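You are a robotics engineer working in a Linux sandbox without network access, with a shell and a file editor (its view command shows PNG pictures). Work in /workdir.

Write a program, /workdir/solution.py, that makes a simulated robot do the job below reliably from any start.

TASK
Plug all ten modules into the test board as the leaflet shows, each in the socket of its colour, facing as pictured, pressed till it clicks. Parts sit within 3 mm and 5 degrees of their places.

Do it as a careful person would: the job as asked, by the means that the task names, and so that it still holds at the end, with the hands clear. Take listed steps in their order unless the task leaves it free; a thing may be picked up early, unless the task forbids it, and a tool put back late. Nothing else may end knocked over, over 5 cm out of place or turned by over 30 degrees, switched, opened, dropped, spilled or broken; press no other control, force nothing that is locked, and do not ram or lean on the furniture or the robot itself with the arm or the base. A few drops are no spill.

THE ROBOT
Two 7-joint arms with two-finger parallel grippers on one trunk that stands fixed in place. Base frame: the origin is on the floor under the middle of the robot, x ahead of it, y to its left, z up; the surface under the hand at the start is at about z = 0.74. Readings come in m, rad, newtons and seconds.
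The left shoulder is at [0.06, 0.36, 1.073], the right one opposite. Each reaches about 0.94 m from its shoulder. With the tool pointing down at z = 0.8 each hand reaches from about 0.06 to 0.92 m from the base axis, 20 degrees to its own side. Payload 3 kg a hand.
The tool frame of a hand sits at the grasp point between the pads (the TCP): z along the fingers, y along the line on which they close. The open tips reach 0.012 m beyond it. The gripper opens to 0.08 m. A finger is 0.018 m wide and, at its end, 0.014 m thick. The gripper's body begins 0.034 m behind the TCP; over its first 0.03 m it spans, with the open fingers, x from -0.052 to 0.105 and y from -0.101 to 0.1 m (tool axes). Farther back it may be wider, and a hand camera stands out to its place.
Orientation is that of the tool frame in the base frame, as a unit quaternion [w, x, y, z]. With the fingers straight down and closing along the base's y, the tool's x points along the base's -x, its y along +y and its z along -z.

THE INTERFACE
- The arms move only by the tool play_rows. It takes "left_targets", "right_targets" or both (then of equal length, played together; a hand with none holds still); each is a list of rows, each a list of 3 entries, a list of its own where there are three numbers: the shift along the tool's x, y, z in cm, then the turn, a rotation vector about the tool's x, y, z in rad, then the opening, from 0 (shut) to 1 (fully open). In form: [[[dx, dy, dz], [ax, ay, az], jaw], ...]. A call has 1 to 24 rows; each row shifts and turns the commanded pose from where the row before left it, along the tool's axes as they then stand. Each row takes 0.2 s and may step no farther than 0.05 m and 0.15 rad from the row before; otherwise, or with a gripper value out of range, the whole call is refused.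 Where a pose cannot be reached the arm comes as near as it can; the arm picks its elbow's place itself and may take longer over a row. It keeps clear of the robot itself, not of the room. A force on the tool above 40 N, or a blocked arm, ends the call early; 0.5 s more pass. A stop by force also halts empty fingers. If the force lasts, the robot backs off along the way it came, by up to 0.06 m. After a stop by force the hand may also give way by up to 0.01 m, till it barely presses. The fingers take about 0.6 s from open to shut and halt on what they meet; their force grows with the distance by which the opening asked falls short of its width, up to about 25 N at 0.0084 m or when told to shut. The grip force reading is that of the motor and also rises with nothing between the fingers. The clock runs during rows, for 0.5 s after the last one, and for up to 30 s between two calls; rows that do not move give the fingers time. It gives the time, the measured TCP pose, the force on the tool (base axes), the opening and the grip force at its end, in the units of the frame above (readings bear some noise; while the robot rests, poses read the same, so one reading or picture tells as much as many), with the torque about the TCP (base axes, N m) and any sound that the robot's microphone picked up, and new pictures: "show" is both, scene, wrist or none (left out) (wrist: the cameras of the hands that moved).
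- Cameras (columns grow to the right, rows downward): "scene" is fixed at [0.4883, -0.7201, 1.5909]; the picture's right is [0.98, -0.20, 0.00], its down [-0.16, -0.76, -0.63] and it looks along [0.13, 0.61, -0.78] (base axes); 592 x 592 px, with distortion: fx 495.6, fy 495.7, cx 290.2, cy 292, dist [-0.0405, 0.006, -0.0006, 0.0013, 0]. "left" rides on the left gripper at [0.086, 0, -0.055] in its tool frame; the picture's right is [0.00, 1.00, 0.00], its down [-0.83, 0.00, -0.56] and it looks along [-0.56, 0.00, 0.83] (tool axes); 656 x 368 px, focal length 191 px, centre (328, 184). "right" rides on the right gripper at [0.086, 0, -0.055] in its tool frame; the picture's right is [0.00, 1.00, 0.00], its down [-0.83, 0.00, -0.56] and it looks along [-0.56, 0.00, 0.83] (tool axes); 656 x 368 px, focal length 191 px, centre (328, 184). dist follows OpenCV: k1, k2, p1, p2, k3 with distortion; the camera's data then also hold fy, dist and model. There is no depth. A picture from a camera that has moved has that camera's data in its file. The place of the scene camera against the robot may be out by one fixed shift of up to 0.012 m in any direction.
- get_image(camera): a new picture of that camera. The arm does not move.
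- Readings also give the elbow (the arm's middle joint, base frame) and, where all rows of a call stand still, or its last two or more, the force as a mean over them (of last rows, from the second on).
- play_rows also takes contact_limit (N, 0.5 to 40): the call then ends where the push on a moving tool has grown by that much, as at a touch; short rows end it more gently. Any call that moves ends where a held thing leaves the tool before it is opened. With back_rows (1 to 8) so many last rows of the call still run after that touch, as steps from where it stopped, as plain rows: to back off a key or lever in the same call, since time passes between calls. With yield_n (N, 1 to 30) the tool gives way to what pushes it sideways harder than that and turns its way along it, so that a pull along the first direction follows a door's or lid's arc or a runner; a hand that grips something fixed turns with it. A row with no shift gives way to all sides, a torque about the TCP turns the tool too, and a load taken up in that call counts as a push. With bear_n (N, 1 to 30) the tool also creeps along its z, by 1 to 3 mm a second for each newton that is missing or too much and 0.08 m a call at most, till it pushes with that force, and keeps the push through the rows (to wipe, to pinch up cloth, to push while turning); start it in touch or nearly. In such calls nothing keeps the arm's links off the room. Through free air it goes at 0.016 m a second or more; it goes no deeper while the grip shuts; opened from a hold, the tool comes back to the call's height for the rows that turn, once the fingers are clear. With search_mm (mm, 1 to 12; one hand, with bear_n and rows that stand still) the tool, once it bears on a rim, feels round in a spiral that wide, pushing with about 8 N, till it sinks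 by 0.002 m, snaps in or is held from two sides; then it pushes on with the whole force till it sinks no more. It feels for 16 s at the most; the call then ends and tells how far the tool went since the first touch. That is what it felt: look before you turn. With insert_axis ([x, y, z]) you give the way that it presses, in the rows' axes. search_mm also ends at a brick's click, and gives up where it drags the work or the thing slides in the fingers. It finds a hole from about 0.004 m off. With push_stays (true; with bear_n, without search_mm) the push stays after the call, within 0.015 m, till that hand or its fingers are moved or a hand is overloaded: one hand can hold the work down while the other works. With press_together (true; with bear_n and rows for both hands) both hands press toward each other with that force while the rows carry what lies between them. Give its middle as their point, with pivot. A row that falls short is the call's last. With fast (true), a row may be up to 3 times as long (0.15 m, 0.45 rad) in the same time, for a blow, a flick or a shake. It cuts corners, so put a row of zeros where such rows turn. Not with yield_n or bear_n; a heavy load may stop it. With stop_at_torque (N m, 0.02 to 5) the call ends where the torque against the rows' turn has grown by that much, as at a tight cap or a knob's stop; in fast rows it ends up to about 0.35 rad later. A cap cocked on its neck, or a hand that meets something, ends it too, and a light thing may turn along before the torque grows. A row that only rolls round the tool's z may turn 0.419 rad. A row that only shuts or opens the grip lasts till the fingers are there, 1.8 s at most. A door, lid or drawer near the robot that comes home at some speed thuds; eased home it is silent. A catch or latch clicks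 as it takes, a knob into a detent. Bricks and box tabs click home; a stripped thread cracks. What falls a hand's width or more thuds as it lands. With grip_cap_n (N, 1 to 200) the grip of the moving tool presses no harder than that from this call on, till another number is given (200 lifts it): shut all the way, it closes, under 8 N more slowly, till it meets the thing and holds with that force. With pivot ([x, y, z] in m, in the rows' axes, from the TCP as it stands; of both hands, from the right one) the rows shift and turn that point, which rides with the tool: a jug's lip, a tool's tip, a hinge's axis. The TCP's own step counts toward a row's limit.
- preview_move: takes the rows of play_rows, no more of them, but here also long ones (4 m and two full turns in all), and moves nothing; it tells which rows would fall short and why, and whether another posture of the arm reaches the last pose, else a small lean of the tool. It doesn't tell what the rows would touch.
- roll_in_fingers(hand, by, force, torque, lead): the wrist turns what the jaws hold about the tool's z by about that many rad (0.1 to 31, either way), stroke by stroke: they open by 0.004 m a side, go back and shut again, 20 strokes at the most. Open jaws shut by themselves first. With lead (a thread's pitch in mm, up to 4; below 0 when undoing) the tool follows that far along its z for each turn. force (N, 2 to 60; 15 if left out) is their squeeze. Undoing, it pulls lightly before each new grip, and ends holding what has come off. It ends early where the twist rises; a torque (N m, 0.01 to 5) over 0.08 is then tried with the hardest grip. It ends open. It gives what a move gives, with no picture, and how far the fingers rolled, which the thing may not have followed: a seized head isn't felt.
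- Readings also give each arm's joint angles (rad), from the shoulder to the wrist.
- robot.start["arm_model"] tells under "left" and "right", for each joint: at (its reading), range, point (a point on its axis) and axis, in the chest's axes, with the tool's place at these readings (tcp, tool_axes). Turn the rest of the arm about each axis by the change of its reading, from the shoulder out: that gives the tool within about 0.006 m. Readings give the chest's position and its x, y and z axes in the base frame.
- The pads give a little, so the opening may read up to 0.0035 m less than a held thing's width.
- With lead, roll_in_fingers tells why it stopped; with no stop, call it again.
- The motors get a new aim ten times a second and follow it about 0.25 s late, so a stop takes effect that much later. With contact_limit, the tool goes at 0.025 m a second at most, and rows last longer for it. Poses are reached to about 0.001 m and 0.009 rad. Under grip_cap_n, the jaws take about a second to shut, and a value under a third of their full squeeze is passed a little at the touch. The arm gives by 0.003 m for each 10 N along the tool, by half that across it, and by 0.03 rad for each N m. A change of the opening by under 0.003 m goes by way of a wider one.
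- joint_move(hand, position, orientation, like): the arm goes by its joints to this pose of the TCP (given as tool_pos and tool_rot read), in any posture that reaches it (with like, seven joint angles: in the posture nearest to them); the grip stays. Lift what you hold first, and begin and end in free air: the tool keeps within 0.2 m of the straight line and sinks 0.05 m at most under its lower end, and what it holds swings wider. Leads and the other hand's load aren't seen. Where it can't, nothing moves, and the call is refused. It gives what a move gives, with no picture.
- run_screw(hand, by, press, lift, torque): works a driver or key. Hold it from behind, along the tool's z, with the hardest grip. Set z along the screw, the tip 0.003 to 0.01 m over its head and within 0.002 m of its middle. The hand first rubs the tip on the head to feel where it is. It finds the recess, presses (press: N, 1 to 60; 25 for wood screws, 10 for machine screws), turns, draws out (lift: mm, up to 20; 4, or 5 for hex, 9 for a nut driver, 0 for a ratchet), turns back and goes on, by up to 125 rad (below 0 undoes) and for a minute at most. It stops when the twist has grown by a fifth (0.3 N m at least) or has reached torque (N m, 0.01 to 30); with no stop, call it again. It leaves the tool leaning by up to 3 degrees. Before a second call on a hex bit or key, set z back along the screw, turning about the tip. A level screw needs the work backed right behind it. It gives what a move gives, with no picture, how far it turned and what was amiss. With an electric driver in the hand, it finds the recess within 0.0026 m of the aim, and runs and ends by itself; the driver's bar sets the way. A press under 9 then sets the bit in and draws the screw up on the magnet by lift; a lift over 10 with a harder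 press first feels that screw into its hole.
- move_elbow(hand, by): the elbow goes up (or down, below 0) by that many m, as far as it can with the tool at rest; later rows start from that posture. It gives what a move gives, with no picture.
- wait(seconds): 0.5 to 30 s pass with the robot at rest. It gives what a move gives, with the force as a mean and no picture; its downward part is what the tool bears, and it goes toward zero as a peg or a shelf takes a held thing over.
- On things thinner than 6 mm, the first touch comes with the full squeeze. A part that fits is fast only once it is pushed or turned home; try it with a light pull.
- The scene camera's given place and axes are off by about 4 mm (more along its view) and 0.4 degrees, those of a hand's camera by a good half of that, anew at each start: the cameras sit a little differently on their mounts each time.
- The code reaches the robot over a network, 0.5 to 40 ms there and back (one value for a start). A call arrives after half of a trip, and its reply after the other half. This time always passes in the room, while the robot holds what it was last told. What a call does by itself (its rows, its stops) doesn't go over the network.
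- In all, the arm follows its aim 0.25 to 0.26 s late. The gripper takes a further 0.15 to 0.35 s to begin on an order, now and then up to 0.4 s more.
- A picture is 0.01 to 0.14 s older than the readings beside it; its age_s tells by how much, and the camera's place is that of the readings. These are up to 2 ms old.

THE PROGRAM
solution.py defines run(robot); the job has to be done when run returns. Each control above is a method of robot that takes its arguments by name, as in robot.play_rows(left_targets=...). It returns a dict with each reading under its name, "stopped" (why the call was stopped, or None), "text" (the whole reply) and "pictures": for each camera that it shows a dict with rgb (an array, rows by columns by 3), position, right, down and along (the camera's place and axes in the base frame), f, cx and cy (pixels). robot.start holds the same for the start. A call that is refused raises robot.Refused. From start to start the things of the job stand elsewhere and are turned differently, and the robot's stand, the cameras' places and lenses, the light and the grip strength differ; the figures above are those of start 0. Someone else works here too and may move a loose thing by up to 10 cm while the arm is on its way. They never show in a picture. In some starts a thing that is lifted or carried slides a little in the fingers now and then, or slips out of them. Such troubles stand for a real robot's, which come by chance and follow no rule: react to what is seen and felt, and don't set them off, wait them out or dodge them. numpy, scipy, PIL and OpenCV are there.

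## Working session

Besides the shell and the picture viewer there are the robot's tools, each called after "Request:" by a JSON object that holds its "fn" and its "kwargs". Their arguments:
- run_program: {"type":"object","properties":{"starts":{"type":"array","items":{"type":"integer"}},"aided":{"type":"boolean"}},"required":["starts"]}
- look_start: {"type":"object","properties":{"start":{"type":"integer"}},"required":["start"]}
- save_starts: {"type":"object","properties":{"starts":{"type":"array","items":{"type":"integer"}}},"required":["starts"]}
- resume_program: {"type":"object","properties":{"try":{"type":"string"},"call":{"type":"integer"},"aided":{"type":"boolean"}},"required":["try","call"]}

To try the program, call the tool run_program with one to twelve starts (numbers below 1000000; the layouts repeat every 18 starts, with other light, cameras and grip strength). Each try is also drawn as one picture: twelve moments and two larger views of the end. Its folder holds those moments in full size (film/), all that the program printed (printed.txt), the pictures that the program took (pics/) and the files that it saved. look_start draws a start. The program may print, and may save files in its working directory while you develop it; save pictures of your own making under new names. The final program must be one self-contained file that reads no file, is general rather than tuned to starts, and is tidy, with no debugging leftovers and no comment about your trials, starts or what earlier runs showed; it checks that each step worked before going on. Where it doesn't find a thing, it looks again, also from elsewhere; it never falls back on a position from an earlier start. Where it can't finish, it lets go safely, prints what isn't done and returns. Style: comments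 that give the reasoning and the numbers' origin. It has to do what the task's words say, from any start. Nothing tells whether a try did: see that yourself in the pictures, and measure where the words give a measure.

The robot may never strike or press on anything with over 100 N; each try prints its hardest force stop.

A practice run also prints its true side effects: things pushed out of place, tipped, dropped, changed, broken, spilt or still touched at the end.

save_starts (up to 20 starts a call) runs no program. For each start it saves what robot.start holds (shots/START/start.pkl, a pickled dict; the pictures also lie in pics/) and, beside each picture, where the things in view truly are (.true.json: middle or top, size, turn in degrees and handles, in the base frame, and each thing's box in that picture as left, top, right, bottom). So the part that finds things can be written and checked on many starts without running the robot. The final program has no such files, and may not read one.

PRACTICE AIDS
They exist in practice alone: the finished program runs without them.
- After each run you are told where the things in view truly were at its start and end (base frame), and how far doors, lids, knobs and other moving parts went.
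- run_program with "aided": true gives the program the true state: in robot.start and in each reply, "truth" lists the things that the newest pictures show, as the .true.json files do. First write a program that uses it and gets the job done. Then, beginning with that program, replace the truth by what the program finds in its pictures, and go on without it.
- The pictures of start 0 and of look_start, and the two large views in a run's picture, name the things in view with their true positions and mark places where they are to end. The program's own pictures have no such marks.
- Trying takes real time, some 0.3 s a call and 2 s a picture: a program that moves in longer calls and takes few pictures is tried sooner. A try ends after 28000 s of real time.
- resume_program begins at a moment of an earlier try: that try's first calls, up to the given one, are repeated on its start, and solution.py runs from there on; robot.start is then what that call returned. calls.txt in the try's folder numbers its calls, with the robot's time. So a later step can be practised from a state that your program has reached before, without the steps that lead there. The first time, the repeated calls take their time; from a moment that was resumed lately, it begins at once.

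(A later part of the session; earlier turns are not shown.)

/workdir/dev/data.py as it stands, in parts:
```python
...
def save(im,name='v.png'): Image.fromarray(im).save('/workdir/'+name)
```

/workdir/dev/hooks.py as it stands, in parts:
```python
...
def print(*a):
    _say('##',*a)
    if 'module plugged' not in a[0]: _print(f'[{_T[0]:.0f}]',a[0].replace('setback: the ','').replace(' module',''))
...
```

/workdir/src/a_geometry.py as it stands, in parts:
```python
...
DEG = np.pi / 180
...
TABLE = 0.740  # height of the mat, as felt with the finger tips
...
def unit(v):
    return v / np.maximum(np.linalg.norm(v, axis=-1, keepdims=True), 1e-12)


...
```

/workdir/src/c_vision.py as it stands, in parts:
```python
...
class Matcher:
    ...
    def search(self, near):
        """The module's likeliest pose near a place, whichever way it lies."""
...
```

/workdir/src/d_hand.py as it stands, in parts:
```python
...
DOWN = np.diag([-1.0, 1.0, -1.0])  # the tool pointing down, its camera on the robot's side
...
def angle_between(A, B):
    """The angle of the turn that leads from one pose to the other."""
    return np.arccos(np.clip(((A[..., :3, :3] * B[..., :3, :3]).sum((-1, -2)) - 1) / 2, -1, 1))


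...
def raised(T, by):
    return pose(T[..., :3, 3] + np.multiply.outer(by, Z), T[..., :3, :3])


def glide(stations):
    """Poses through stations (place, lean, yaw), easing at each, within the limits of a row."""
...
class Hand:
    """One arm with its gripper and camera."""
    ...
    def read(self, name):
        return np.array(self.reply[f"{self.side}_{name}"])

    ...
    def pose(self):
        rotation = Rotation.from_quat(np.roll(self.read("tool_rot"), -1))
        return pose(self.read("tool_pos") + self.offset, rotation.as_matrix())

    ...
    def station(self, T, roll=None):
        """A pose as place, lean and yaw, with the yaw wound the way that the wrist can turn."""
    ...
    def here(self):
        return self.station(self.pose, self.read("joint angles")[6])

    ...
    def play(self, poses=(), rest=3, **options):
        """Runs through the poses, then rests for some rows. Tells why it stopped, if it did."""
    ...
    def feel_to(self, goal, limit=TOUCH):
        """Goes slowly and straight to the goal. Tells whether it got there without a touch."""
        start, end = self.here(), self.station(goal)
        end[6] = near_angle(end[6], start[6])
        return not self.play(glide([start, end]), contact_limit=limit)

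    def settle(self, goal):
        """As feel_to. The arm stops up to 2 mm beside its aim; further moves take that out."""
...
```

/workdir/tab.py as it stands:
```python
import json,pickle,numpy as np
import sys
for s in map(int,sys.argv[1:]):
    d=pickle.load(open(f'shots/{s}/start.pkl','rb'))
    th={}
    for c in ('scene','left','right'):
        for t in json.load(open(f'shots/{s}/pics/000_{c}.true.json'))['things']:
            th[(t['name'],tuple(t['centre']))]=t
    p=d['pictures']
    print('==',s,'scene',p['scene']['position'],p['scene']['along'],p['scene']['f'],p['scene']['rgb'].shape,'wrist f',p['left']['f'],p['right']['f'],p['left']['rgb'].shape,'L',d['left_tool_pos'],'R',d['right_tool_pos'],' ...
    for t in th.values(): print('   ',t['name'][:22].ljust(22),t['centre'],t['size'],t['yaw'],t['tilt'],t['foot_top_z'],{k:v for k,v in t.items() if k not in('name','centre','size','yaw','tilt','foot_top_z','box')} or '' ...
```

```bash
cd /workdir; cat > dev/pushes.py <<'E'
import re,glob,sys
for f in sorted(sum([glob.glob(f'/workdir/runs/{a}*/log.txt') for a in sys.argv[1:]],[])):
    kind=None; goal=None; out=[]; prev=0
    for l in open(f):
        m=re.search(r'PICK (\w+) (\w+) cost \S+ axis (\d) pitch (\d+)',l)
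        if m: kind=m.group(1)+m.group(3)+'p'+m.group(4)
        m=re.search(r'tcp goal \[(.*?)\]',l)
        if m: goal=eval(m.group(1))
        t=float(l[1:7])
        if 'search_mm' in l:
            p=eval(re.search(r'\} (\[.*?\])',l).group(1)); d=re.search(r'first touch: (\[.*?\])',l)
            d=eval(d.group(1)) if d else [0,0,0]
            out.append(f"{kind}:{(p[2]-goal[2])*1e3:.1f}/{d[2]*1e3:.1f}{'S' if 'snap' in l else '-'}{t-prev:.0f}s")
        prev=t
    print(f.split('/')[-2],' '.join(out))
E
python dev/pushes.py 013 014; grep -h "sank and bears" runs/014_start180/calls.txt | head -2; ls runs/014_start180; tail -3 runs/014_start180/calls.txt | cut -c1-600
```

```text
013_start12 blue0p5:-6.0/-8.3-5s blue0p5:-8.4/0.0-9s blue1p0:-0.2/-7.2S3s blue0p5:-0.6/-7.0S3s blue1p0:-0.3/-7.4-6s blue1p10:-1.8/-7.9S6s
013_start2 blue1p0:1.4/0.2-18s blue1p0:0.9/0.1-18s blue1p0:-1.8/-6.3S12s blue1p0:-5.3/-7.9S9s blue0p5:0.4/-6.0S5s blue1p0:-0.1/-4.8S4s
014_start180 blue1p0:-0.2/-5.9S5s blue1p0:-0.3/-6.0S5s blue0p5:-0.6/-5.8S4s blue1p10:0.2/-6.0S4s black1p20:-0.5/-6.9S3s teal0p0:-1.2/-7.0S4s beige0p0:-1.4/-6.1S4s purple0p0:-0.3/-6.0S4s white0p0:-0.6/-5.9S4s yellow1p0:2.6/-2.7-5s
014_start183 
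014_start186 blue1p0:1.0/-5.7S5s blue0p5:0.8/-7.2S3s blue1p0:0.5/-5.8S4s blue1p0:0.5/-5.7S4s black1p0:0.1/-5.8S4s teal0p0:-0.3/-7.7S4s beige0p0:0.2/-5.6S4s purple0p0:-0.3/-5.9S4s white0p0:-0.5/-6.0S4s yellow1p0:7.3/0.0-17s yellow1p0:7.4/0.1-17s yellow1p0:-0.5/-6.0S8s
014_start188 blue1p0:0.2/-6.4S6s blue1p0:0.3/-6.6S4s blue1p0:0.0/-6.0S4s blue1p5:0.4/-6.3S5s black1p0:-0.1/-5.8S4s teal0p0:0.3/-7.6S3s beige0p0:-1.3/-5.6S4s purple0p0:-0.2/-6.3S6s white0p0:-0.3/-6.0S4s yellow0p5:-1.0/-7.8S4s
014_start192 blue0p5:0.3/-5.6S4s blue0p5:0.1/-5.8S4s blue1p0:-0.4/-6.4S5s blue1p10:0.0/-5.9S4s black1p0:-1.6/-6.2S4s teal0p0:-0.5/-7.6S4s beige0p0:-0.7/-5.6S4s purple1p5:0.9/-5.7S8s white0p0:-0.4/-5.7S4s yellow1p0:3.8/-2.6-9s
014_start194 blue1p0:0.5/-5.8S4s blue0p5:-0.5/-6.3S4s blue1p5:-0.3/-6.3S9s blue1p0:0.9/-5.9S4s black1p5:0.7/-5.9S3s teal1p0:0.6/-7.4S3s beige0p0:-1.4/-7.2S3s purple0p0:0.2/-6.8S6s white0p0:-0.8/-5.5S4s yellow0p10:-0.3/-6.3S8s
014_start196 blue1p0:-0.4/-5.8S8s blue1p0:-1.4/-7.0S3s blue1p0:0.0/-5.7S4s blue1p0:0.2/-6.2S4s black1p0:14.2/-9.6-19s black1p0:0.5/-5.3S8s teal0p0:-0.1/-7.5S4s beige0p0:-1.6/-7.1S4s purple0p0:-0.3/-5.6S4s white0p0:-0.8/-7.1S3s yellow1p0:8.0/0.1-8s yellow1p0:8.1/0.2-17s yellow1p0:-0.2/-7.0S8s
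014_start197 blue1p0:0.3/-6.2S5s blue1p0:0.7/-5.7S4s blue1p0:0.4/-5.9S4s blue1p10:-0.2/-6.1S9s black1p20:0.2/-6.3S4s teal0p0:-0.2/-7.8S3s beige0p5:2.5/-5.6S4s purple0p10:-0.4/-5.6S4s white0p0:-0.2/-6.0S4s yellow1p0:-0.2/-7.8S4s
calls.txt
film
film.png
job.pkl
log.txt
pics
printed.txt
solution.py
891 1662.5 s get_image
892 1662.5 s preview_move
893 1667.5 s play_rows
```

```bash
cd /workdir; sed -n 500,508p runs/014_start192/calls.txt; cat > solution.py <<'E'
import numpy as np
def run(robot):
    def P(rows,**k):
        o=robot.play_rows(right_targets=rows,**k)
        print(round(o['t'],1),o['right_tool_pos'],o['right_tool_rot'],o['right_contact_force'],o['right_torque'],o['right_gripper_force'],'SNAP' if 'snap' in o['text'] else '',(o['stopped'] or '')[:200])
        return o
    S=[[0,0,0],[0,0,0],0]
    print([k for k in robot.start if 'right' not in k and 'left' not in k])
    o=P([S]*8,bear_n=25,search_mm=4)
    print(o['text'][-700:])
    if 'snap' not in o['text']:
        o=P([S]*8,bear_n=30,search_mm=1)
    o=P([[[0,0,0],[0,0,0],17/80]]*3)
    o=P([[[0,0,-1],[0,0,0],17/80]]*4)
    t=robot.get_image(camera='right')['truth']; t=t['things'] if isinstance(t,dict) else t
    print([x for x in t if 'yellow' in x['name']])
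E
```

```text
500 933.6 s get_image
501 935.3 s play_rows
502 936.9 s play_rows
503 938.4 s play_rows
504 939.9 s play_rows
505 949.0 s play_rows
506 950.1 s play_rows
507 951.9 s play_rows
508 954.6 s play_rows
```

Request:
{"fn": "resume_program", "kwargs": {"try": "014_start192", "call": 504, "aided": true}}

```text
start 192: the program ran to its end; ended at 999 s after 5 calls; force stops 0; side effects: none; picture: runs/016_start192/film.png
truly, at the start (base frame, m): blue speed module middle [0.811, 0.014, 0.758], turned 133.0 degrees; blue speed module middle [0.451, -0.05, 0.758], turned 59.0 degrees; blue speed module middle [0.751, 0.192, 0.764], turned 145.0 degrees; blue speed module middle [0.607, 0.127, 0.758], turned 110.0 degrees; teal flight module middle [0.522, -0.211, 0.754], turned 124.0 degrees; beige satellite module middle [0.407, -0.212, 0.751], turned 89.0 degrees; white radio module middle [0.482, -0.427, 0.758], turned 141.0 degrees; purple video module middle [0.637, -0.172, 0.754], turned -108.0 degrees; black filter module middle [0.667, -0.296, 0.764], turned 141.0 degrees; yellow power plug middle [0.495, -0.298, 0.758], turned 123.0 degrees; speed module holder middle [0.679, 0.258, 0.748], turned -92.0 degrees; module holder middle [0.697, -0.311, 0.748], turned -86.0 degrees; leaflet middle [0.976, -0.089, 0.873], turned -96.0 degrees
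truly, at the end (base frame, m): blue speed module middle [0.703, -0.08, 0.775], turned -89.0 degrees; blue speed module middle [0.703, -0.12, 0.775], turned -90.0 degrees; blue speed module middle [0.703, 0.039, 0.775], turned -89.0 degrees; blue speed module middle [0.703, 0.0, 0.775], turned -88.0 degrees; teal flight module middle [0.657, -0.038, 0.769], turned -90.0 degrees; beige satellite module middle [0.677, 0.029, 0.767], turned -88.0 degrees; white radio module middle [0.614, 0.028, 0.775], turned -90.0 degrees; purple video module middle [0.657, -0.108, 0.769], turned -90.0 degrees; black filter module middle [0.705, -0.047, 0.783], turned -90.0 degrees; yellow power plug middle [0.614, -0.109, 0.78], turned -92.0 degrees; module holder middle [0.697, -0.311, 0.748], turned -86.0 degrees; leaflet middle [0.976, -0.089, 0.873], turned -96.0 degrees; speed module holder middle [0.679, 0.258, 0.748], turned -92.0 degrees
['stopped', 'text', 't', 'chest position', 'chest axes', 'truth', 'pictures', 'arm_model']
978.3 [0.6136, -0.1088, 0.7771] [0.01, -0.703, 0.711, -0.001] [-1.0, 0.3, 1.1] [0.02, 0.0, -0.01] 32.3  stopped in row 8 (right hand): it sank and bears again, or is held from two sides; the commanded pose is now the measured one
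6, -0.1088, 0.7771]
right_tool_rot: [0.01, -0.703, 0.711, -0.001]
right_contact_force: [-1.0, 0.3, 1.1]
right_mean force: [-1.47, 1.23, 8.2]
right_torque: [0.02, 0.0, -0.01]
right_gripper_width: 0.0114
right_gripper_force: 32.3
right_joint angles: [0.578, 0.651, -0.145, 1.983, 0.194, 0.503, -1.267]
right_elbow: [0.281, -0.2287, 1.2752]
right joints allow a turn about the tool's z of: [3.84, -3.142]
the right tool went since the first touch: [-0.0017, 0.0004, -0.0016]
chest position: [0.0001, -0.0, 1.0729]
chest axes: [[1.0, 0.0, 0.0], [0.0, 1.0, 0.0], [0.0, 0.0, 1.0]]
stopped in row 8 (right hand): it sank and bears again, or is held from two sides; the commanded pose is now the measured one
995.2 [0.6137, -0.1089, 0.7771] [0.009, -0.698, 0.716, 0.002] [-6.3, 3.6, 7.2] [0.02, 0.1, 0.05] 33.2  
997.6 [0.6137, -0.1089, 0.7771] [0.009, -0.698, 0.716, 0.002] [0.0, 0.0, 0.8] [-0.01, 0.03, 0.0] 0.0  
998.9 [0.6147, -0.1125, 0.812] [0.011, -0.703, 0.711, 0.0] [0.7, -0.4, -0.2] [0.02, -0.03, 0.0] 0.1  
[{'name': 'yellow power plug', 'centre': [0.614, -0.109, 0.78], 'size': [0.021, 0.012, 0.036], 'yaw': -92.0, 'tilt': 1, 'foot_top_z': [0.762, 0.798]}]
```

```bash
cd /workdir; for f in runs/01[34]*/log.txt; do grep -H -B1 -A1 "{'bear_n': 25} " $f | cut -c6-170 | sed 's/log.txt//'; done; grep -h "PRESS\|pressed" runs/01[34]*/log.txt
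```

```text
014_start180/-[1601.8]   c855 r 5r {'contact_limit': 3.0} [0.6645, -0.1592, 0.8094] F [0.4, -0.5, 0.4] w 0.0002 stops so far: 2 stopped in row 2 (right hand):
014_start180/:[1603.9]   c856 r 8r {'bear_n': 25} [0.6691, -0.1589, 0.8061] F [0.0, -3.1, 24.6] w 0.0002 stops so far: 2
014_start180/-[1605.5]   c857 r 5r {'contact_limit': 6} [0.6668, -0.1583, 0.8061] F [-0.6, 0.6, 15.4] w 0.0002 stops so far: 2

014_start180/-[1656.0]   c887 r 5r {'contact_limit': 3.0} [0.664, -0.159, 0.8065] F [0.1, -0.1, -0.2] w 0.0 stops so far: 2 stopped in row 3 (right hand): the
014_start180/:[1658.2]   c888 r 8r {'bear_n': 25} [0.6675, -0.1569, 0.8054] F [0.1, 1.3, 25.0] w 0.0 stops so far: 2
014_start180/-[1659.8]   c889 r 5r {'contact_limit': 6} [0.6654, -0.1571, 0.8057] F [-0.3, 2.0, 13.1] w 0.0 stops so far: 2
014_start186/-[1246.1]   c673 r 5r {'contact_limit': 3.0} [0.7016, -0.0204, 0.8051] F [-0.2, 0.7, 0.8] w 0.0 stopped in row 3 (right hand): the force on the t
014_start186/:[1248.2]   c674 r 8r {'bear_n': 25} [0.7029, -0.0205, 0.8051] F [-7.2, -4.5, 24.3] w 0.0
014_start186/-[1249.8]   c675 r 5r {'contact_limit': 6} [0.7025, -0.0204, 0.805] F [-3.4, -0.8, 12.3] w 0.0
014_start192/-[ 966.2]   c514 r 5r {'contact_limit': 3.0} [0.6143, -0.1086, 0.8099] F [0.9, -0.4, 0.3] w 0.0001 stopped in row 2 (right hand): the force on th
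014_start192/:[ 968.3]   c515 r 8r {'bear_n': 25} [0.6174, -0.1067, 0.8042] F [-1.5, -0.7, 24.4] w 0.0001 heard: snap
014_start192/-[ 970.0]   c516 r 5r {'contact_limit': 6} [0.6152, -0.1071, 0.8043] F [-0.1, 0.3, 9.3] w 0.0001

014_start192/-[1007.8]   c543 r 5r {'contact_limit': 3.0} [0.6129, -0.1074, 0.8046] F [0.1, -0.8, -0.1] w 0.0001 stopped in row 3 (right hand): the force on t
014_start192/:[1010.0]   c544 r 8r {'bear_n': 25} [0.6154, -0.1082, 0.8038] F [-3.2, -4.6, 26.2] w 0.0001
014_start192/-[1011.6]   c545 r 5r {'contact_limit': 6} [0.6146, -0.1079, 0.8043] F [0.4, -2.1, 8.7] w 0.0001
014_start196/-[1073.9]   c547 l 5r {'contact_limit': 3.0} [0.7025, 0.0099, 0.808] F [0.2, -0.9, 0.8] w 0.0002 stopped in row 2 (left hand): the force on the t
014_start196/:[1076.0]   c548 l 8r {'bear_n': 25} [0.7038, 0.0038, 0.7895] F [-2.7, -7.5, 21.8] w 0.0002
014_start196/-[1077.3]   c549 l 5r {'contact_limit': 6} [0.7033, 0.0032, 0.7899] F [-0.6, -0.8, 1.5] w 0.0002 stopped in row 2 (left hand): the force on the t
[1596.5] PRESS yellow TRUE d[-0.2, -0.4, -18.7] yaw0 tilt0/1
[1608.1] pressed yellow TRUE d[-0.2, 2.6, -2.7] yaw0 tilt0/14
[1638.8] PRESS yellow TRUE d[-0.2, 2.6, -2.7] yaw0 tilt0/14
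[1662.4] pressed yellow TRUE d[-1.2, 1.6, -1.7] yaw1 tilt0/9
[1224.3] PRESS blue TRUE d[-0.6, -0.2, -0.7] yaw-0 tilt0/0
[1252.0] pressed blue TRUE d[-0.6, -0.2, -0.7] yaw-0 tilt0/0
[ 954.6] PRESS yellow TRUE d[0.8, 0.8, -18.7] yaw-0 tilt0/0
[ 972.3] pressed yellow TRUE d[-0.2, -0.2, -0.7] yaw-0 tilt0/3
[ 999.6] PRESS yellow TRUE d[-0.2, -0.2, -0.7] yaw-0 tilt0/3
[1014.2] pressed yellow TRUE d[-1.2, -0.2, -0.7] yaw-0 tilt0/5
[1053.5] PRESS black TRUE d[0.4, 0.6, -8.7] yaw-11 tilt0/13
```

```bash
cd /workdir; sed -n 225,515p src/c_vision.py
```

```text
                                  + [np.c_[offset, weight]]))
        rows = np.vstack(rows)
        A, offset, weight = rows[:, :-2] * prior, rows[:, -2], rows[:, -1]
        x = np.zeros(len(prior))
        for _ in range(6):
            w = weight / (1 + ((offset - A @ x) / (reach / 4)) ** 2)
            x = np.linalg.solve(A.T @ (A * w[:, None]) + np.eye(len(x)), A.T @ (w * offset))
        x = (x * prior).reshape(-1, 3)
        T = T @ pose(x[0], turn(x[1]))
        for hand, (shift, twist, offset) in zip(hands, x[2:].reshape(-1, 3, 3)):
            hand.mount, hand.offset = hand.mount @ pose(shift, turn(twist)), hand.offset + offset
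    return T


def edge_support(sights, shape, T):
    """From 0 to 1, how well the pictures show the shape's edges at this pose."""
    _, _, offset, weight = map(np.concatenate, zip(*(edge_offsets(s, shape, T, 2) for s in sights)))
    return (weight * np.exp(-0.5 * (offset / 0.6) ** 2)).sum() / (len(weight) + 1)


# ------------------------------------------------------- finding the fixtures

CELL = 4 * MM
GRID = np.stack(np.meshgrid(np.arange(0.2, 1.1, CELL), np.arange(-0.72, 0.72, CELL), [TABLE],
                            indexing="ij"), -1)[:, :, 0]


def from_above(sights, images, height):
    """The sights' images laid on the grid at that height and averaged; near views count most."""
    points, total, weights = GRID + height * Z, 0, 0.05
    for sight, image in zip(sights, images):
        uv = sight.view.project(points)
        nearness = (0.25 / np.linalg.norm(points - sight.view.eye, axis=-1)) ** 3
        weight = sample(sight.shown, uv) * nearness
        total, weights = total + sample(image, uv) * weight, weights + weight
    return np.float32(total / weights)


def in_rectangle(points, T, xs, ys):
    """Whether points lie over a rectangle that is given in mm in the frame T."""
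    x, y, _ = np.moveaxis(carry(inverse(T), points), -1, 0) / MM
    return (xs[0] < x) & (x < xs[1]) & (ys[0] < y) & (y < ys[1])


def covered(shape, T):
    """The grid's cells under a shape that stands on the table."""
    return in_rectangle(GRID, T, *np.stack([shape.corners.min(0), shape.corners.max(0)], 1)[:2] / MM)


def best_placing(scores, pattern, yaws):
    """The pose on the table at which a pattern of weighted rectangles gathers the most score."""
    steps = np.arange(-70, 71) * CELL
    cells = np.stack(np.meshgrid(steps, steps, [0], indexing="ij"), -1)[:, :, 0]
    found = []
    for yaw in yaws:
        R = turn(yaw * Z)
        kernel = sum(weight * in_rectangle(cells, pose(rotation=R), xs, ys) for weight, xs, ys in pattern)
        sums = cv2.filter2D(scores, -1, np.float32(kernel), borderType=cv2.BORDER_CONSTANT)
        found.append((sums.max(), pose(GRID.reshape(-1, 3)[sums.argmax()], R)))
    return max(found, key=lambda pair: pair[0])[1]


def find_plate(sights, scores, shape, solid):
    """The pose of a flat shape, from a map of the paint of one of its solids."""
    w, d = solid.corners.max(0)[:2] / MM
    pattern = [(2, (-w, w), (-d, d)), (-1, (-w - 12, w + 12), (-d - 12, d + 12))]
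    rough = best_placing(scores, pattern, np.arange(0, 180, 3) * DEG)
    quarters = range(4) if abs(w - d) < 5 else (0, 2)
    fits = [fit_edges(sights, shape, rough @ pose(rotation=turn(Z * k * np.pi / 2)), FLAT, (6, 4, 3, 2))
            for k in quarters]
    return max(fits, key=lambda T: edge_support(sights, shape, T))


def find_leaflet(sights):
    """The leaflet's pose, by its lower edge: paper behind it, mat before it and to its sides."""
    paper = from_above(sights, [np.clip(ODD + 5 - s.backdrop, -SURE, SURE) for s in sights], 0)
    pattern = [(2, (-215, 215), (0, 24)), (-1, (-255, 255), (-24, 24))]
    rough = best_placing(paper, pattern, np.arange(-130, -50, 1.5) * DEG)
    return fit_edges(sights, LEAFLET, rough, FLAT, (8, 6, 4, 3, 2))


def find_mat(sights):
    """The grid's cells within the mat's outline."""
    blue = from_above(sights, [s.likelihood("mat") - ODD - 4 for s in sights], 0) > 0.5
    labels, _ = ndimage.label(ndimage.binary_opening(blue, iterations=3))
    cells = np.argwhere(labels == 1 + np.bincount(labels.ravel(), minlength=2)[1:].argmax())
    mask = np.zeros(blue.shape, np.uint8)
    return cv2.fillConvexPoly(mask, cv2.convexHull(np.int32(cells[:, ::-1])), 1) > 0


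# -------------------------------------------------------- finding the modules

SIDES = spread(400)  # a module's looks are tabled for these directions, 10 degrees apart
QUARTERS = pose(rotation=turn(np.outer(np.arange(4) * np.pi / 2, Z)))
CUBE = Rotation.create_group("O").as_matrix()  # a boxy thing is easily mistaken by these turns
DICE = np.random.default_rng(0)


def appearance(kind, eye, count):
    """What an eye sees of a module: surface points with their paints and the area that they
    stand for (mm2), then edge points with their tangents and the length that they stand for."""
    shape = kind.shape
    along = unit(kind.middle - eye)
    right = unit(np.cross(along, np.eye(3)[abs(along).argmin()]))
    axes = np.array([right, np.cross(along, right)])
    flat = (shape.corners - eye) @ axes.T / ((shape.corners - eye) @ along)[:, None]
    even = np.outer(np.arange(3 * count), (0.75488, 0.56984)) % 1  # fills a square evenly
    rays = along + (flat.min(0) + even * np.ptp(flat, axis=0)) @ axes
    entries = shape.entries(eye[None], rays)
    hits = np.nonzero(np.isfinite(entries.min(1)))[0]
    area = len(hits) / len(rays) * np.prod(np.ptp(flat, axis=0) * np.linalg.norm(kind.middle - eye) / MM)
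    hits, rim = np.resize(hits, count), shape.outline(eye)
    edges = rim[np.linspace(0, len(rim) - 1, count).astype(int)]
    paints = np.array([kind.paints.index(solid.paint) for solid in shape.solids])
    return [np.float32(a) for a in (eye + rays[hits] * entries[hits].min(1)[:, None],
                                    paints[entries[hits].argmin(1)], area,
                                    shape.points[edges], shape.tangents[edges], len(rim))]


@functools.lru_cache(None)
def appearances(kind):
    rows = [appearance(kind, kind.middle + 0.145 * side, 100) for side in SIDES]
    return [np.array(column) for column in zip(*rows)]


class Matcher:
    """Scores poses of one kind of module against some sights.

    A pose earns the log odds of the paints over the area that it covers, and a bonus for each
    stretch of its edges that lies on an edge in the picture.
    """

    def __init__(self, kind, sights):
        self.kind, self.sights = kind, sights
        self.odds = [np.vstack([sight.odds(paint) for paint in kind.paints]) for sight in sights]
        self.soften(0.5)

    def soften(self, pixels):
        self.maps = [(blurred(odds, pixels), blurred(sight.grain, pixels))
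                     for odds, sight in zip(self.odds, self.sights)]

    def terms(self, T, exact=False):
        """For each sight and pose: colour score, edge score and the area covered."""
        terms = []
        for sight, (odds, grain) in zip(self.sights, self.maps):
            to_camera = np.float32(inverse(sight.view.pose) @ T)
            eyes = -np.einsum("ni,nij->nj", to_camera[:, :3, 3], to_camera[:, :3, :3])
            if exact:
                looks = map(np.array, zip(*(appearance(self.kind, eye, 1000) for eye in eyes)))
            else:
                side = ((eyes - self.kind.middle) @ SIDES.T).argmax(1)
                looks = (column[side] for column in appearances(self.kind))
            faces, paints, area, edges, tangents, length = looks
            uv = sight.view.pixels(carry(to_camera, faces))
            uv[..., 1] = np.clip(uv[..., 1], 0, len(grain) - 1) + paints * len(grain)
            local = carry(to_camera, edges)
            tangents = tangents @ np.swapaxes(to_camera[:, :3, :3], 1, 2)
            du, dv = (tangents[..., k] * local[..., 2] - local[..., k] * tangents[..., 2] for k in (0, 1))
            seen = sample(grain, sight.view.pixels(local))
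            fit = (seen[..., 0] * (du * du - dv * dv) + seen[..., 1] * 2 * du * dv) / (du * du + dv * dv + 1e-12)
            terms.append([area * sample(odds, uv).mean(1), 4 * length * fit.mean(1), area])
        return np.array(terms)

    def score(self, T, exact=False):
        sunk = np.maximum(TABLE - 2 * MM - carry(T, self.kind.hull)[..., 2].min(-1), 0)
        return self.terms(T, exact)[:, :2].sum(1).mean(0) - 50 * sunk / MM

    def about(self, shift, rotation):
        """A move of the module that turns it about its middle."""
        return pose(self.kind.middle + shift - rotation @ self.kind.middle, rotation)

    def climb(self, T, steps, freedom=FREE):
        """Improves each pose by trying random moves and taking the mean of the best ones."""
        for step in steps:
            moves = DICE.normal(size=(len(T), 10, 6)) * step * np.repeat([MM, 0.07], 3) * freedom
            moves = np.concatenate([moves, -moves], 1)
            tries = T[:, None] @ self.about(moves[..., :3], turn(moves[..., 3:].reshape(-1, 3)).reshape(-1, 20, 3, 3))
            best = np.argsort(self.score(tries.reshape(-1, 4, 4)).reshape(-1, 20), axis=1)[:, -4:]
            move = np.take_along_axis(moves, best[..., None], 1).mean(1)
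            T = T @ self.about(move[:, :3], turn(move[:, 3:]))
        return T

    def best(self, T, count):
        """The best of these poses, leaving out those that are much like a better one."""
        T, kept = T[np.argsort(-self.score(T))], []
        while len(T) and len(kept) < count:
            kept.append(T[0])
            T = T[apart(self.kind, T, T[0]) > 4 * MM]
        return np.array(kept)

    def guesses(self, near):
        """Rough poses: standing at every place about near, and lying anyhow at the likeliest."""
        steps = np.arange(-24, 25, 4) * MM
        heights = TABLE + self.kind.middle[2] + np.array([-8, 0, 6, 16]) * MM
        points = np.stack(np.meshgrid(steps + near[0], steps + near[1], heights), -1).reshape(-1, 3)
        votes = 0
        for sight in self.sights:
            size = 7 * MM * sight.view.focal / np.linalg.norm(sight.view.eye - near)
            votes += sample(blurred(sight.odds(*self.kind.paints), size), sight.view.project(points))
        points = points[np.argsort(-votes)]
        yaws = turn(np.outer(np.arange(16) * np.pi / 8, Z))
        turns = np.concatenate([(yaws[:4, None] @ CUBE).reshape(-1, 3, 3),
                                Rotation.random(200, DICE).as_matrix()])
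        return np.concatenate([pose(places[:, None] - R @ self.kind.middle, R).reshape(-1, 4, 4)
                               for places, R in ((points[:200], yaws), (points[:60:5], turns))])

    def search(self, near):
        """The module's likeliest pose near a place, whichever way it lies."""
        self.soften(2.0)
        T = self.best(self.climb(self.best(self.guesses(near), 40), (3, 3, 2.5, 2, 1.5, 1.5)), 2)
        self.soften(1.2)
        T = (T[:, None] @ self.about(0, CUBE)).reshape(-1, 4, 4)
        T = self.climb(T, (2.5, 2, 2, 1.5, 1.5, 1, 1))
        self.soften(0.5)
        T = self.best(self.climb(self.best(T, 10), (1, 1, 0.7, 0.7, 0.5, 0.5)), 4)
        T = np.array([fit_edges(self.sights, self.kind.shape, one, FREE, (2, 1.5)) for one in T])
        return T[self.score(T, True).argmax()]

    def follow(self, T, freedom):
        """The pose close to T that fits best."""
        self.soften(1.2)
        T = self.climb(np.repeat(T[None], 6, 0), (2, 2, 2, 1.5, 1.5, 1, 1), freedom)
        self.soften(0.5)
        T = self.best(self.climb(T, (1, 0.7, 0.5), freedom), 1)[0]
        return fit_edges(self.sights, self.kind.shape, T, freedom, (2, 1.5))

    def colours(self, T):
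        """For each sight, the mean log odds of the paints: over 1 if it is there, else under -1."""
        colour, _, area = self.terms(T[None], True)[..., 0].T
        return colour / area

    def believes(self, T):
        """Whether the module is really there. True ones score over 850 with a support over 0.4."""
        return (self.score(T[None], True)[0] > 600 and self.colours(T).min() > -0.5
                and edge_support(self.sights, self.kind.shape, T) > 0.3)

    def confirms(self, T):
        """Whether a loose module is still at this pose. Then its edges lie within 3 pixels."""
        seen = fit_edges(self.sights, self.kind.shape, T, FREE)
        middles = carry(np.array([T, seen]), self.kind.middle[None])[:, 0]
        off = max(np.linalg.norm(np.diff(sight.view.project(middles), axis=0)) for sight in self.sights)
        return off < 3 and self.colours(seen).mean() > 0.5 and edge_support(self.sights, self.kind.shape, seen) > 0.35

    def dot_contrast(self, T):
        """How much the beige module's dot stands out from the white patch at its place."""
        steps = np.arange(-6, 6.1, 0.5)
        x, y = (a.ravel() for a in np.meshgrid(steps, steps))
        patch = carry(T, np.stack([x, y, np.full_like(x, 22.1)], 1) * MM)
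        shading = np.stack([x ** 0, x, y, x * x, x * y, y * y], 1)
        total = 0
        for sight in self.sights:
            uv = sight.view.project(patch)
            if unit(sight.view.eye - patch[0]) @ T[:3, 2] > 0.4 and sample(sight.shown, uv).min() > 0.99:
                grey = np.log(sample(sight.image, uv).mean(1) + 8)
                rest = grey - shading @ np.linalg.lstsq(shading, grey)[0]
                total += (rest[np.hypot(x, y + 2.6) < 1.5] ** 2).sum()
        return total

    def facing(self, T):
        """T, turned about the module's own z as fits best, and whether that is beyond doubt."""
        T = T @ QUARTERS
        if self.kind.name == "beige":
            scores = np.array([self.dot_contrast(one) for one in T])
            return T[scores.argmax()], scores.max() > 3 * np.sort(scores)[-2] + 0.01
        T = np.array([fit_edges(self.sights, self.kind.shape, one, FREE, (2, 1.5)) for one in T])
        scores = self.score(T, True)
        return T[scores.argmax()], scores.max() > np.sort(scores)[-2] + 70


def apart(kind, A, B):
    """How far a module's corners lie apart between two poses, at the most."""
    return np.linalg.norm(carry(A, kind.hull) - carry(B, kind.hull), axis=-1).max(-1)


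def sits(sights, kind, seat):
    """Whether a module sits on its seat, with about half of the 3 mm and 5 degrees to spare."""
    seen = fit_edges(sights, kind.shape, seat, FREE, (4, 3, 2, 1.5))
    off = inverse(seat) @ seen
    return (edge_support(sights, kind.shape, seen) > 0.35 and np.arccos(min(off[2, 2], 1)) < 2.5 * DEG
            and np.linalg.norm(carry(off, kind.middle[None]) - kind.middle) < 1.7 * MM)


def unexplained(sights, paints, region):
    """Places in the region, strongest first, where these paints show with nothing known there."""
    evidence, inside = [], np.float32(grown(region, 6))
    for sight in sights:
        cells = (sight.view.ground() - GRID[0, 0])[..., 1::-1] / CELL
        evidence.append(np.clip(sight.odds(*paints), -0.3, None) * sample(inside, cells))
    votes = np.max([blurred(from_above(sights, evidence, height * MM), 1.5) for height in (10, 25)], 0)
    peaks = (votes == ndimage.maximum_filter(votes, 11)) & (votes > 0.35) & region
    return GRID[peaks][np.argsort(-votes[peaks])] + 18 * MM * Z
```

```bash
cd /workdir; cat > /tmp/x.py <<'E'

def run(robot):
    t=robot.start['truth']; t=t['things'] if isinstance(t,dict) else t
    for side,xy in (('left',(0.60,0.52)),('left',(0.74,0.52)),('right',(0.70,-0.52))):
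        h=Hand(robot,side); h.reply=REP[0] or robot.start; h.opening=0
        goal=pose((*xy,TABLE+0.0123),DOWN)
        h.play(glide([h.here(),h.station(raised(h.pose,0.0))]))
        up=raised(goal,0.2); h.play(glide([h.here(),h.station(up),h.station(raised(goal,0.02))]))
        for k,n in ((0,25),(0.2,25),(0.35,25),(0.5,25),(0.35,30)):
            h.settle(raised(goal,0.003)); h.feel_to(raised(goal,-0.003))
            a=h.pose; inward=unit((h.shoulder-a[:3,3])*(1,1,0)); ax=unit(-Z+k*inward)
            h.play(rest=8,bear_n=n,insert_axis=(ax@a[:3,:3]).tolist())
            b=h.pose; F=h.read('contact_force'); d=(b[:3,3]-a[:3,3])*1e3; tang=np.cross(Z,inward)
            s=f'{side} {xy} k{k} n{n} d in {d@inward:.1f} tan {d@tang:.1f} z {d[2]:.1f} F in {F@inward:.1f} tan {F@tang:.1f} z {F[2]:.1f} tilt {angle_between(a,b)/DEG:.1f} |'
            for i in range(4):
                h.play([pose(-ax*0.005)@h.pose],rest=2); F=h.read('contact_force'); d=(h.pose[:3,3]-a[:3,3])*1e3
                s+=f' ({d@inward:.1f},{d[2]:.1f};{F@inward:.0f},{F[2]:.0f})'
            print(s)
        h.play(glide([h.here(),h.station(up)])); REP[0]=h.reply
REP=[None]
E
cat src/*.py /tmp/x.py > solution.py; python tab.py 3 2>/dev/null | cut -c1-120
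```

```text
== 3 scene [ 0.1488 -0.7383  1.0957] [ 0.4154  0.8677 -0.2729] 557.5 (592, 592, 3) wrist f 191.3 191.3 (368, 656, 3) L [
    blue speed module      [0.753, 0.267, 0.758] [0.03, 0.012, 0.036] 129.0 0 [0.74, 0.776] 
    blue speed module      [0.534, 0.103, 0.758] [0.03, 0.012, 0.036] 178.0 0 [0.74, 0.776] 
    blue speed module      [0.456, 0.182, 0.758] [0.03, 0.012, 0.036] 150.0 0 [0.74, 0.776] 
    blue speed module      [0.445, -0.013, 0.758] [0.03, 0.012, 0.036] -27.0 0 [0.74, 0.776] 
    teal flight module     [0.68, -0.247, 0.76] [0.036, 0.036, 0.028] -176.0 0 [0.746, 0.774] 
    beige satellite module [0.712, -0.15, 0.751] [0.026, 0.026, 0.022] 176.0 0 [0.74, 0.762] 
    white radio module     [0.787, -0.116, 0.758] [0.028, 0.014, 0.037] -28.0 0 [0.74, 0.777] 
    purple video module    [0.567, -0.074, 0.755] [0.032, 0.022, 0.024] 157.0 48 [0.735, 0.774] 
    black filter module    [0.759, -0.082, 0.748] [0.016, 0.014, 0.036] -22.0 94 [0.738, 0.757] 
    yellow power plug      [0.565, -0.282, 0.764] [0.021, 0.012, 0.036] 177.0 0 [0.746, 0.782] 
    module holder          [0.626, -0.302, 0.748] [0.18, 0.25, 0.016] -101.0 0 [0.74, 0.756] 
    speed module holder    [0.64, 0.277, 0.748] [0.175, 0.18, 0.016] -90.0 0 [0.74, 0.756] 
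```

```bash
cd /workdir; ls shots/3 shots/3/pics; python -c "
from PIL import Image
a=[Image.open('shots/3/pics/000_%s.png'%s).convert('RGB') for s in ('scene','left','right')]
W=Image.new('RGB',(1248,736)); W.paste(a[0],(0,0)); W.paste(a[1],(592,0)); W.paste(a[2],(592,368)); W.save('v.png')"
```

```text
shots/3:
pics
start.pkl

shots/3/pics:
000_left.json
000_left.png
000_left.true.json
000_right.json
000_right.png
000_right.true.json
000_scene.json
000_scene.png
000_scene.true.json
```

View /workdir/v.png

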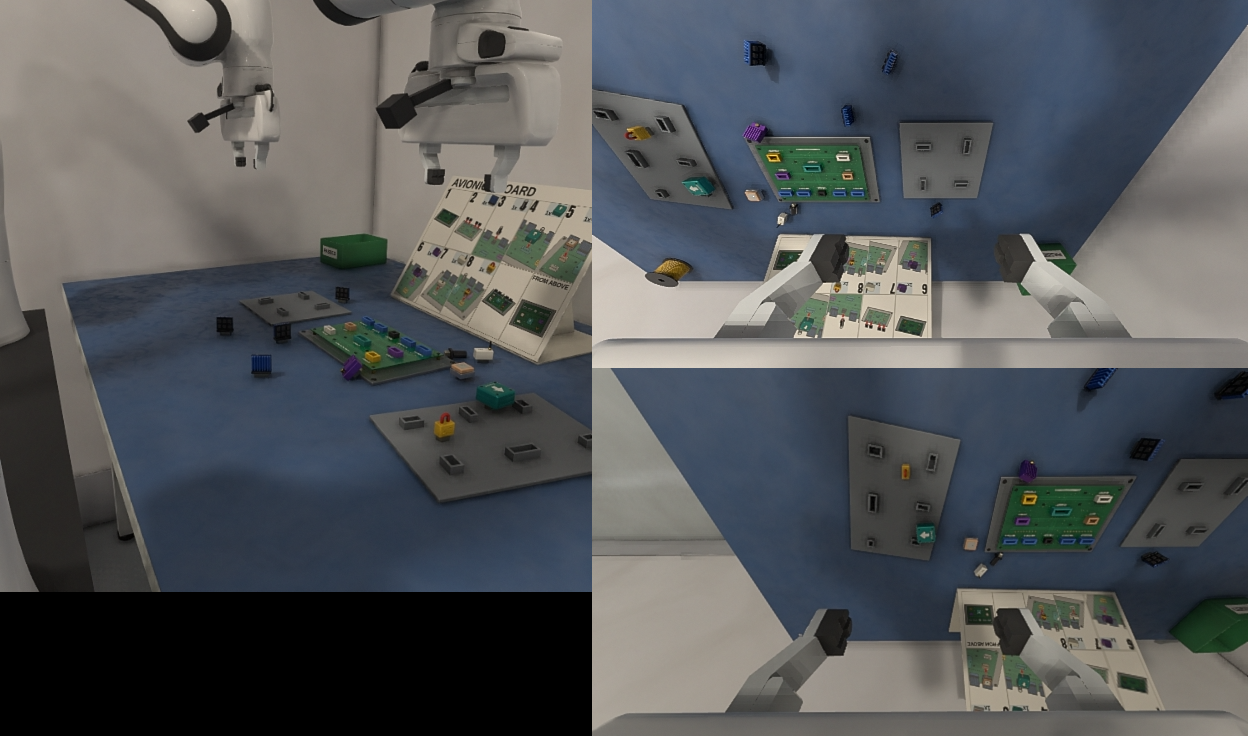

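```bash
cd /workdir; sed -i "s/(('left',(0.60,0.52)),('left',(0.74,0.52)),('right',(0.70,-0.52)))/(('left',(0.66,0.45)),('left',(0.78,0.43)),('right',(0.72,-0.52)))/" /tmp/x.py; cat src/*.py /tmp/x.py > solution.py
```

```text
(no output)
```

Request:
{"fn": "run_program", "kwargs": {"starts": [3], "aided": true}}

```text
start 3: the program ran to its end; ended at 214 s after 143 calls; force stops 9, the hardest at 40 N; side effects: none; picture: runs/017_start3/film.png
truly, at the start (base frame, m): blue speed module middle [0.753, 0.267, 0.758], turned 129.0 degrees; blue speed module middle [0.534, 0.103, 0.758], turned 178.0 degrees; blue speed module middle [0.456, 0.182, 0.758], turned 150.0 degrees; blue speed module middle [0.445, -0.013, 0.758], turned -27.0 degrees; teal flight module middle [0.68, -0.247, 0.76], turned -176.0 degrees; beige satellite module middle [0.712, -0.15, 0.751], turned 176.0 degrees; white radio module middle [0.787, -0.116, 0.758], turned -28.0 degrees; purple video module middle [0.567, -0.074, 0.755], turned 157.0 degrees; black filter module middle [0.759, -0.082, 0.748], turned -22.0 degrees; yellow power plug middle [0.565, -0.282, 0.764], turned 177.0 degrees; module holder middle [0.626, -0.302, 0.748], turned -101.0 degrees; speed module holder middle [0.64, 0.277, 0.748], turned -90.0 degrees
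truly, at the end (base frame, m): blue speed module middle [0.753, 0.267, 0.758], turned 129.0 degrees; blue speed module middle [0.534, 0.103, 0.758], turned 178.0 degrees; blue speed module middle [0.456, 0.182, 0.758], turned 150.0 degrees; blue speed module middle [0.445, -0.013, 0.758], turned -27.0 degrees; teal flight module middle [0.68, -0.247, 0.76], turned -176.0 degrees; beige satellite module middle [0.712, -0.15, 0.751], turned 176.0 degrees; white radio module middle [0.787, -0.116, 0.758], turned -28.0 degrees; purple video module middle [0.567, -0.074, 0.755], turned 157.0 degrees; black filter module middle [0.759, -0.082, 0.748], turned -22.0 degrees; yellow power plug middle [0.565, -0.282, 0.764], turned 177.0 degrees; speed module holder middle [0.64, 0.277, 0.748], turned -90.0 degrees; module holder middle [0.626, -0.302, 0.748], turned -101.0 degrees; green stock bin middle [0.98, 0.59, 0.775], turned -86.0 degrees; yellow wire reel middle [1.01, -0.55, 0.765], turned -90.0 degrees; leaflet middle [0.962, 0.046, 0.873], turned -92.0 degrees
left (0.66, 0.45) k0 n25 d in -0.1 tan -0.1 z 0.0 F in 11.9 tan -0.3 z 26.1 tilt 0.1 | (0.3,0.0;0,2) (0.5,5.0;-0,-1) (0.5,11.2;0,-1) (0.7,15.4;0,0)
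left (0.66, 0.45) k0.2 n25 d in -0.1 tan 0.1 z -0.1 F in 5.5 tan -1.3 z 25.5 tilt 0.3 | (0.1,-0.1;-1,1) (-1.7,4.6;1,-0) (-2.5,10.1;1,0) (-3.9,14.5;0,0)
left (0.66, 0.45) k0.35 n25 d in 0.2 tan -0.0 z 0.1 F in -1.0 tan -1.1 z 26.2 tilt 0.5 | (0.3,0.0;-0,1) (-1.5,5.2;1,1) (-3.7,10.9;-0,1) (-5.8,14.6;-1,0)
left (0.66, 0.45) k0.5 n25 d in 0.2 tan -0.0 z 0.0 F in -8.2 tan -0.5 z 24.0 tilt 0.8 | (0.6,0.1;-2,16) (0.5,0.0;-0,10) (-0.8,0.0;0,1) (-1.9,4.4;1,-0)
left (0.66, 0.45) k0.35 n30 d in 0.1 tan -0.0 z -0.1 F in 0.4 tan -0.4 z 31.3 tilt 0.6 | (-0.5,0.0;-1,22) (-0.6,-0.1;0,14) (-0.6,-0.1;0,7) (-0.3,0.8;-0,-0)
left (0.78, 0.43) k0 n25 d in 0.1 tan -0.1 z -0.1 F in 16.6 tan -0.1 z 25.6 tilt 0.4 | (-0.2,0.0;9,17) (-0.3,0.1;5,9) (0.8,1.2;0,-0) (0.7,6.1;0,-1)
left (0.78, 0.43) k0.2 n25 d in 0.1 tan -0.0 z 0.0 F in 5.7 tan 1.2 z 26.2 tilt 0.3 | (-0.1,0.0;5,18) (-0.1,0.0;6,12) (-0.2,0.0;2,6) (-1.8,2.9;-1,-0)
left (0.78, 0.43) k0.35 n25 d in 0.2 tan -0.0 z 0.1 F in 0.0 tan -1.7 z 27.0 tilt 0.8 | (-0.3,0.1;-2,20) (-0.4,0.1;-3,14) (-0.4,0.0;-1,8) (-0.9,1.6;-1,1)
left (0.78, 0.43) k0.5 n25 d in 0.2 tan -0.0 z 0.1 F in -10.0 tan 0.4 z 23.1 tilt 1.0 | (0.2,0.0;-10,17) (0.2,0.0;-7,11) (0.5,-0.1;-1,4) (-0.2,1.7;-0,0)
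left (0.78, 0.43) k0.35 n30 d in 0.2 tan -0.0 z 0.1 F in -3.2 tan -0.4 z 29.1 tilt 0.9 | (-0.5,0.1;-2,24) (-0.5,0.0;-2,18) (-0.6,0.1;-1,12) (-0.6,0.1;1,4)
right (0.72, -0.52) k0 n25 d in 0.3 tan -0.0 z 0.0 F in 0.0 tan 0.3 z -0.1 tilt 0.0 | (0.8,4.1;1,-1) (1.5,10.4;-1,-0) (0.8,16.0;-0,0) (1.3,20.3;-0,-0)
right (0.72, -0.52) k0.2 n25 d in 0.0 tan 0.0 z 0.0 F in 3.9 tan -0.2 z 26.2 tilt 0.4 | (-0.0,0.0;3,19) (-0.0,0.0;3,12) (-0.1,0.0;3,4) (-1.8,3.1;1,-1)
right (0.72, -0.52) k0.35 n25 d in -0.2 tan 0.1 z 0.1 F in 0.5 tan 0.3 z 28.0 tilt 0.6 | (-0.6,0.1;-1,20) (-0.6,0.1;-2,14) (-0.6,0.1;-3,5) (-1.6,2.1;-1,0)
right (0.72, -0.52) k0.5 n25 d in 0.3 tan -0.0 z 0.0 F in -10.6 tan -0.2 z 22.6 tilt 1.0 | (0.4,0.0;-7,17) (0.4,0.0;-6,12) (0.5,0.0;-5,4) (0.3,1.1;-1,-0)
right (0.72, -0.52) k0.35 n30 d in 0.0 tan 0.0 z 0.0 F in 1.0 tan -0.2 z 31.9 tilt 0.7 | (0.1,0.0;-1,24) (0.1,0.0;-1,18) (0.0,0.0;-1,10) (0.4,-0.2;1,3)
```

```bash
cd /workdir; grep -H "seated" runs/01[34]*/log.txt | grep -v "tilt0/[01]$" | cut -c6-; echo; grep -H "sits" runs/014*/log.txt | grep -v "tilt0/[01]$" | cut -c6-; echo; W=250 dev/L 014_start186 1010 1100 all | grep -A1 search_mm; echo; grep -H "lifted\|inhand" runs/01[34]*/log.txt | python -c "
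import sys,re
prev=None
for l in sys.stdin:
    m=re.search(r'd(\[.*?\]) yaw(\S+) tilt(\d+)/(\d+)',l)
    if not m: continue
    d=eval(m.group(1))
    if max(map(abs,d))>2 or abs(int(m.group(3))-int(m.group(4)))>2 or (abs(float(m.group(2)))>3 and int(m.group(3))<30): print(l[5:].strip())
"
```

```text
014_start180/log.txt:[1608.1] seated yellow TRUE d[-0.2, 2.6, -2.7] yaw0 tilt0/14
014_start192/log.txt:[ 972.3] seated yellow TRUE d[-0.2, -0.2, -0.7] yaw-0 tilt0/3
014_start194/log.txt:[ 960.9] seated white TRUE d[-0.8, -0.6, -0.2] yaw0 tilt0/2
014_start197/log.txt:[ 464.4] seated blue TRUE d[-0.1, -0.3, -0.7] yaw-0 tilt0/2

014_start180/log.txt:[1638.8] sits False yellow ([2.3, 1.0, 0.7], [2.2, -2.4, -1.2]) 0.27 TRUE d[-0.2, 2.6, -2.7] yaw0 tilt0/14
014_start192/log.txt:[ 999.6] sits False yellow ([0.1, 0.0, 0.3], [-1.4, -2.7, -0.5]) 0.56 TRUE d[-0.2, -0.2, -0.7] yaw-0 tilt0/3
014_start194/log.txt:[1052.2] sits True white ([-0.1, -0.4, -0.3], [-2.4, -0.3, -0.2]) 0.64 TRUE d[-0.8, -0.6, -0.2] yaw0 tilt0/2
014_start196/log.txt:[1657.8] sits True blue ([-0.6, 0.5, 0.0], [-1.4, -0.1, -0.5]) 0.47 TRUE d[-1.6, 0.6, -0.7] yaw0 tilt0/4
014_start197/log.txt:[ 861.7] sits True blue ([0.6, 0.7, 0.1], [1.3, -0.7, -0.3]) 0.55 TRUE d[-0.1, -0.3, -0.7] yaw-0 tilt0/2

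[1052.1]   c570 r 8r {'bear_n': 25, 'search_mm': 4} [0.6138, -0.0079, 0.7896] F [1.2, 0.5, 8.3] w 0.0111 the right tool went since the first touch: [-0.0002, -0.0007, 0.0]
[1053.9]   c571 r 5r {'contact_limit': 6} [0.6124, -0.0093, 0.7964] F [-0.2, -0.4, -0.6] w 0.0111
--
[1086.5]   c583 r 8r {'bear_n': 25, 'search_mm': 8} [0.6084, -0.0108, 0.7897] F [0.4, -2.5, 7.5] w 0.0111 the right tool went since the first touch: [-0.0055, -0.0022, 0.0001]
[1088.3]   c584 r 5r {'contact_limit': 6} [0.6062, -0.0112, 0.7973] F [-0.3, 1.0, -0.5] w 0.0111

013_start12/log.txt:[ 824.9] inhand blue ([-0.0, 3.2, -4.3], [-12.2, -0.0, 0.0]) [1.1] 0.45 exp TRUE d[6.9, 0.5, -3.9] yaw0 tilt0/5 seen TRUE d[13.9, 0.5, -8.6] yaw0 tilt12/5
013_start12/log.txt:[ 858.8] inhand blue ([0.0, -3.9, 1.7], [-1.0, 0.0, 0.0]) [1.7] 0.4 exp TRUE d[15.4, 0.7, -6.4] yaw-0 tilt0/17 seen TRUE d[11.8, 0.8, -4.7] yaw-0 tilt1/17
013_start2/log.txt:[1060.0] inhand blue ([0.4, 0.0, -1.1], [-0.0, 2.1, -0.0]) [0.6] 0.56 exp TRUE d[-0.2, -7.4, -7.1] yaw0 tilt0/2 seen TRUE d[-0.2, -8.4, -8.2] yaw0 tilt2/2
013_start2/log.txt:[1102.5] inhand blue ([7.9, 0.0, -6.8], [-0.0, -2.8, 0.0]) [2.2] 0.47 exp TRUE d[0.7, -9.2, -7.3] yaw-0 tilt0/0 seen TRUE d[0.6, -16.2, -14.1] yaw-0 tilt3/0
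013_start2/log.txt:[1864.9] inhand blue ([-13.3, 0.0, -0.2], [-0.0, 18.8, -0.0]) [2.0] 0.42 exp TRUE d[-1.0, 1.3, -1.5] yaw-0 tilt0/12 seen TRUE d[-4.7, 7.8, -2.7] yaw-0 tilt19/12
014_start180/log.txt:[ 855.3] lifted blue TRUE d[0.3, -0.6, 0.5] yaw0 tilt87/90
014_start180/log.txt:[ 871.5] inhand blue TRUE d[0.7, -0.1, 0.2] yaw-0 tilt0/3
014_start183/log.txt:[ 812.1] lifted black TRUE d[0.2, 2.0, -0.6] yaw-74 tilt93/97
014_start183/log.txt:[ 822.8] inhand black TRUE d[0.3, 2.4, -0.3] yaw-80 tilt90/94
014_start183/log.txt:[ 876.5] lifted black TRUE d[0.4, 0.6, -2.1] yaw42 tilt93/94
014_start183/log.txt:[ 887.0] inhand black TRUE d[0.1, 0.2, -2.1] yaw178 tilt90/90
014_start183/log.txt:[1153.7] lifted black TRUE d[0.3, -1.3, -2.2] yaw20 tilt94/94
014_start183/log.txt:[2645.8] lifted black TRUE d[0.3, 4.1, -0.1] yaw-97 tilt95/93
014_start183/log.txt:[2655.0] inhand black TRUE d[0.8, 4.5, 0.2] yaw-124 tilt90/88
014_start186/log.txt:[1018.6] lifted yellow TRUE d[0.5, 0.2, 0.1] yaw180 tilt0/0
014_start186/log.txt:[1028.7] inhand yellow TRUE d[0.9, 0.4, -0.3] yaw-180 tilt0/0
014_start186/log.txt:[1063.2] inhand yellow TRUE d[1.0, 0.2, 0.3] yaw-180 tilt0/0
014_start188/log.txt:[ 393.3] lifted beige TRUE d[-1.3, -2.7, 0.4] yaw-1 tilt37/38
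014_start188/log.txt:[ 405.1] inhand beige TRUE d[2.4, -1.0, -1.5] yaw0 tilt0/1
014_start188/log.txt:[ 573.7] inhand blue TRUE d[0.2, -2.1, 0.1] yaw-0 tilt0/0
014_start192/log.txt:[ 543.8] inhand blue TRUE d[0.2, 2.1, 0.0] yaw0 tilt0/0
014_start196/log.txt:[ 595.6] inhand purple TRUE d[-0.2, -0.1, 3.7] yaw0 tilt180/180
014_start196/log.txt:[1027.5] inhand black TRUE d[0.2, 1.7, 17.2] yaw-11 tilt0/13
014_start196/log.txt:[1480.6] lifted yellow TRUE d[-0.3, 0.0, 0.1] yaw-179 tilt0/1
014_start196/log.txt:[1491.3] inhand yellow TRUE d[-0.8, 0.3, 0.1] yaw180 tilt0/0
014_start196/log.txt:[1510.8] inhand yellow TRUE d[-1.0, 0.4, -0.0] yaw-180 tilt0/0
014_start197/log.txt:[ 681.9] inhand beige TRUE d[-1.4, 0.1, 3.1] yaw0 tilt0/0
```

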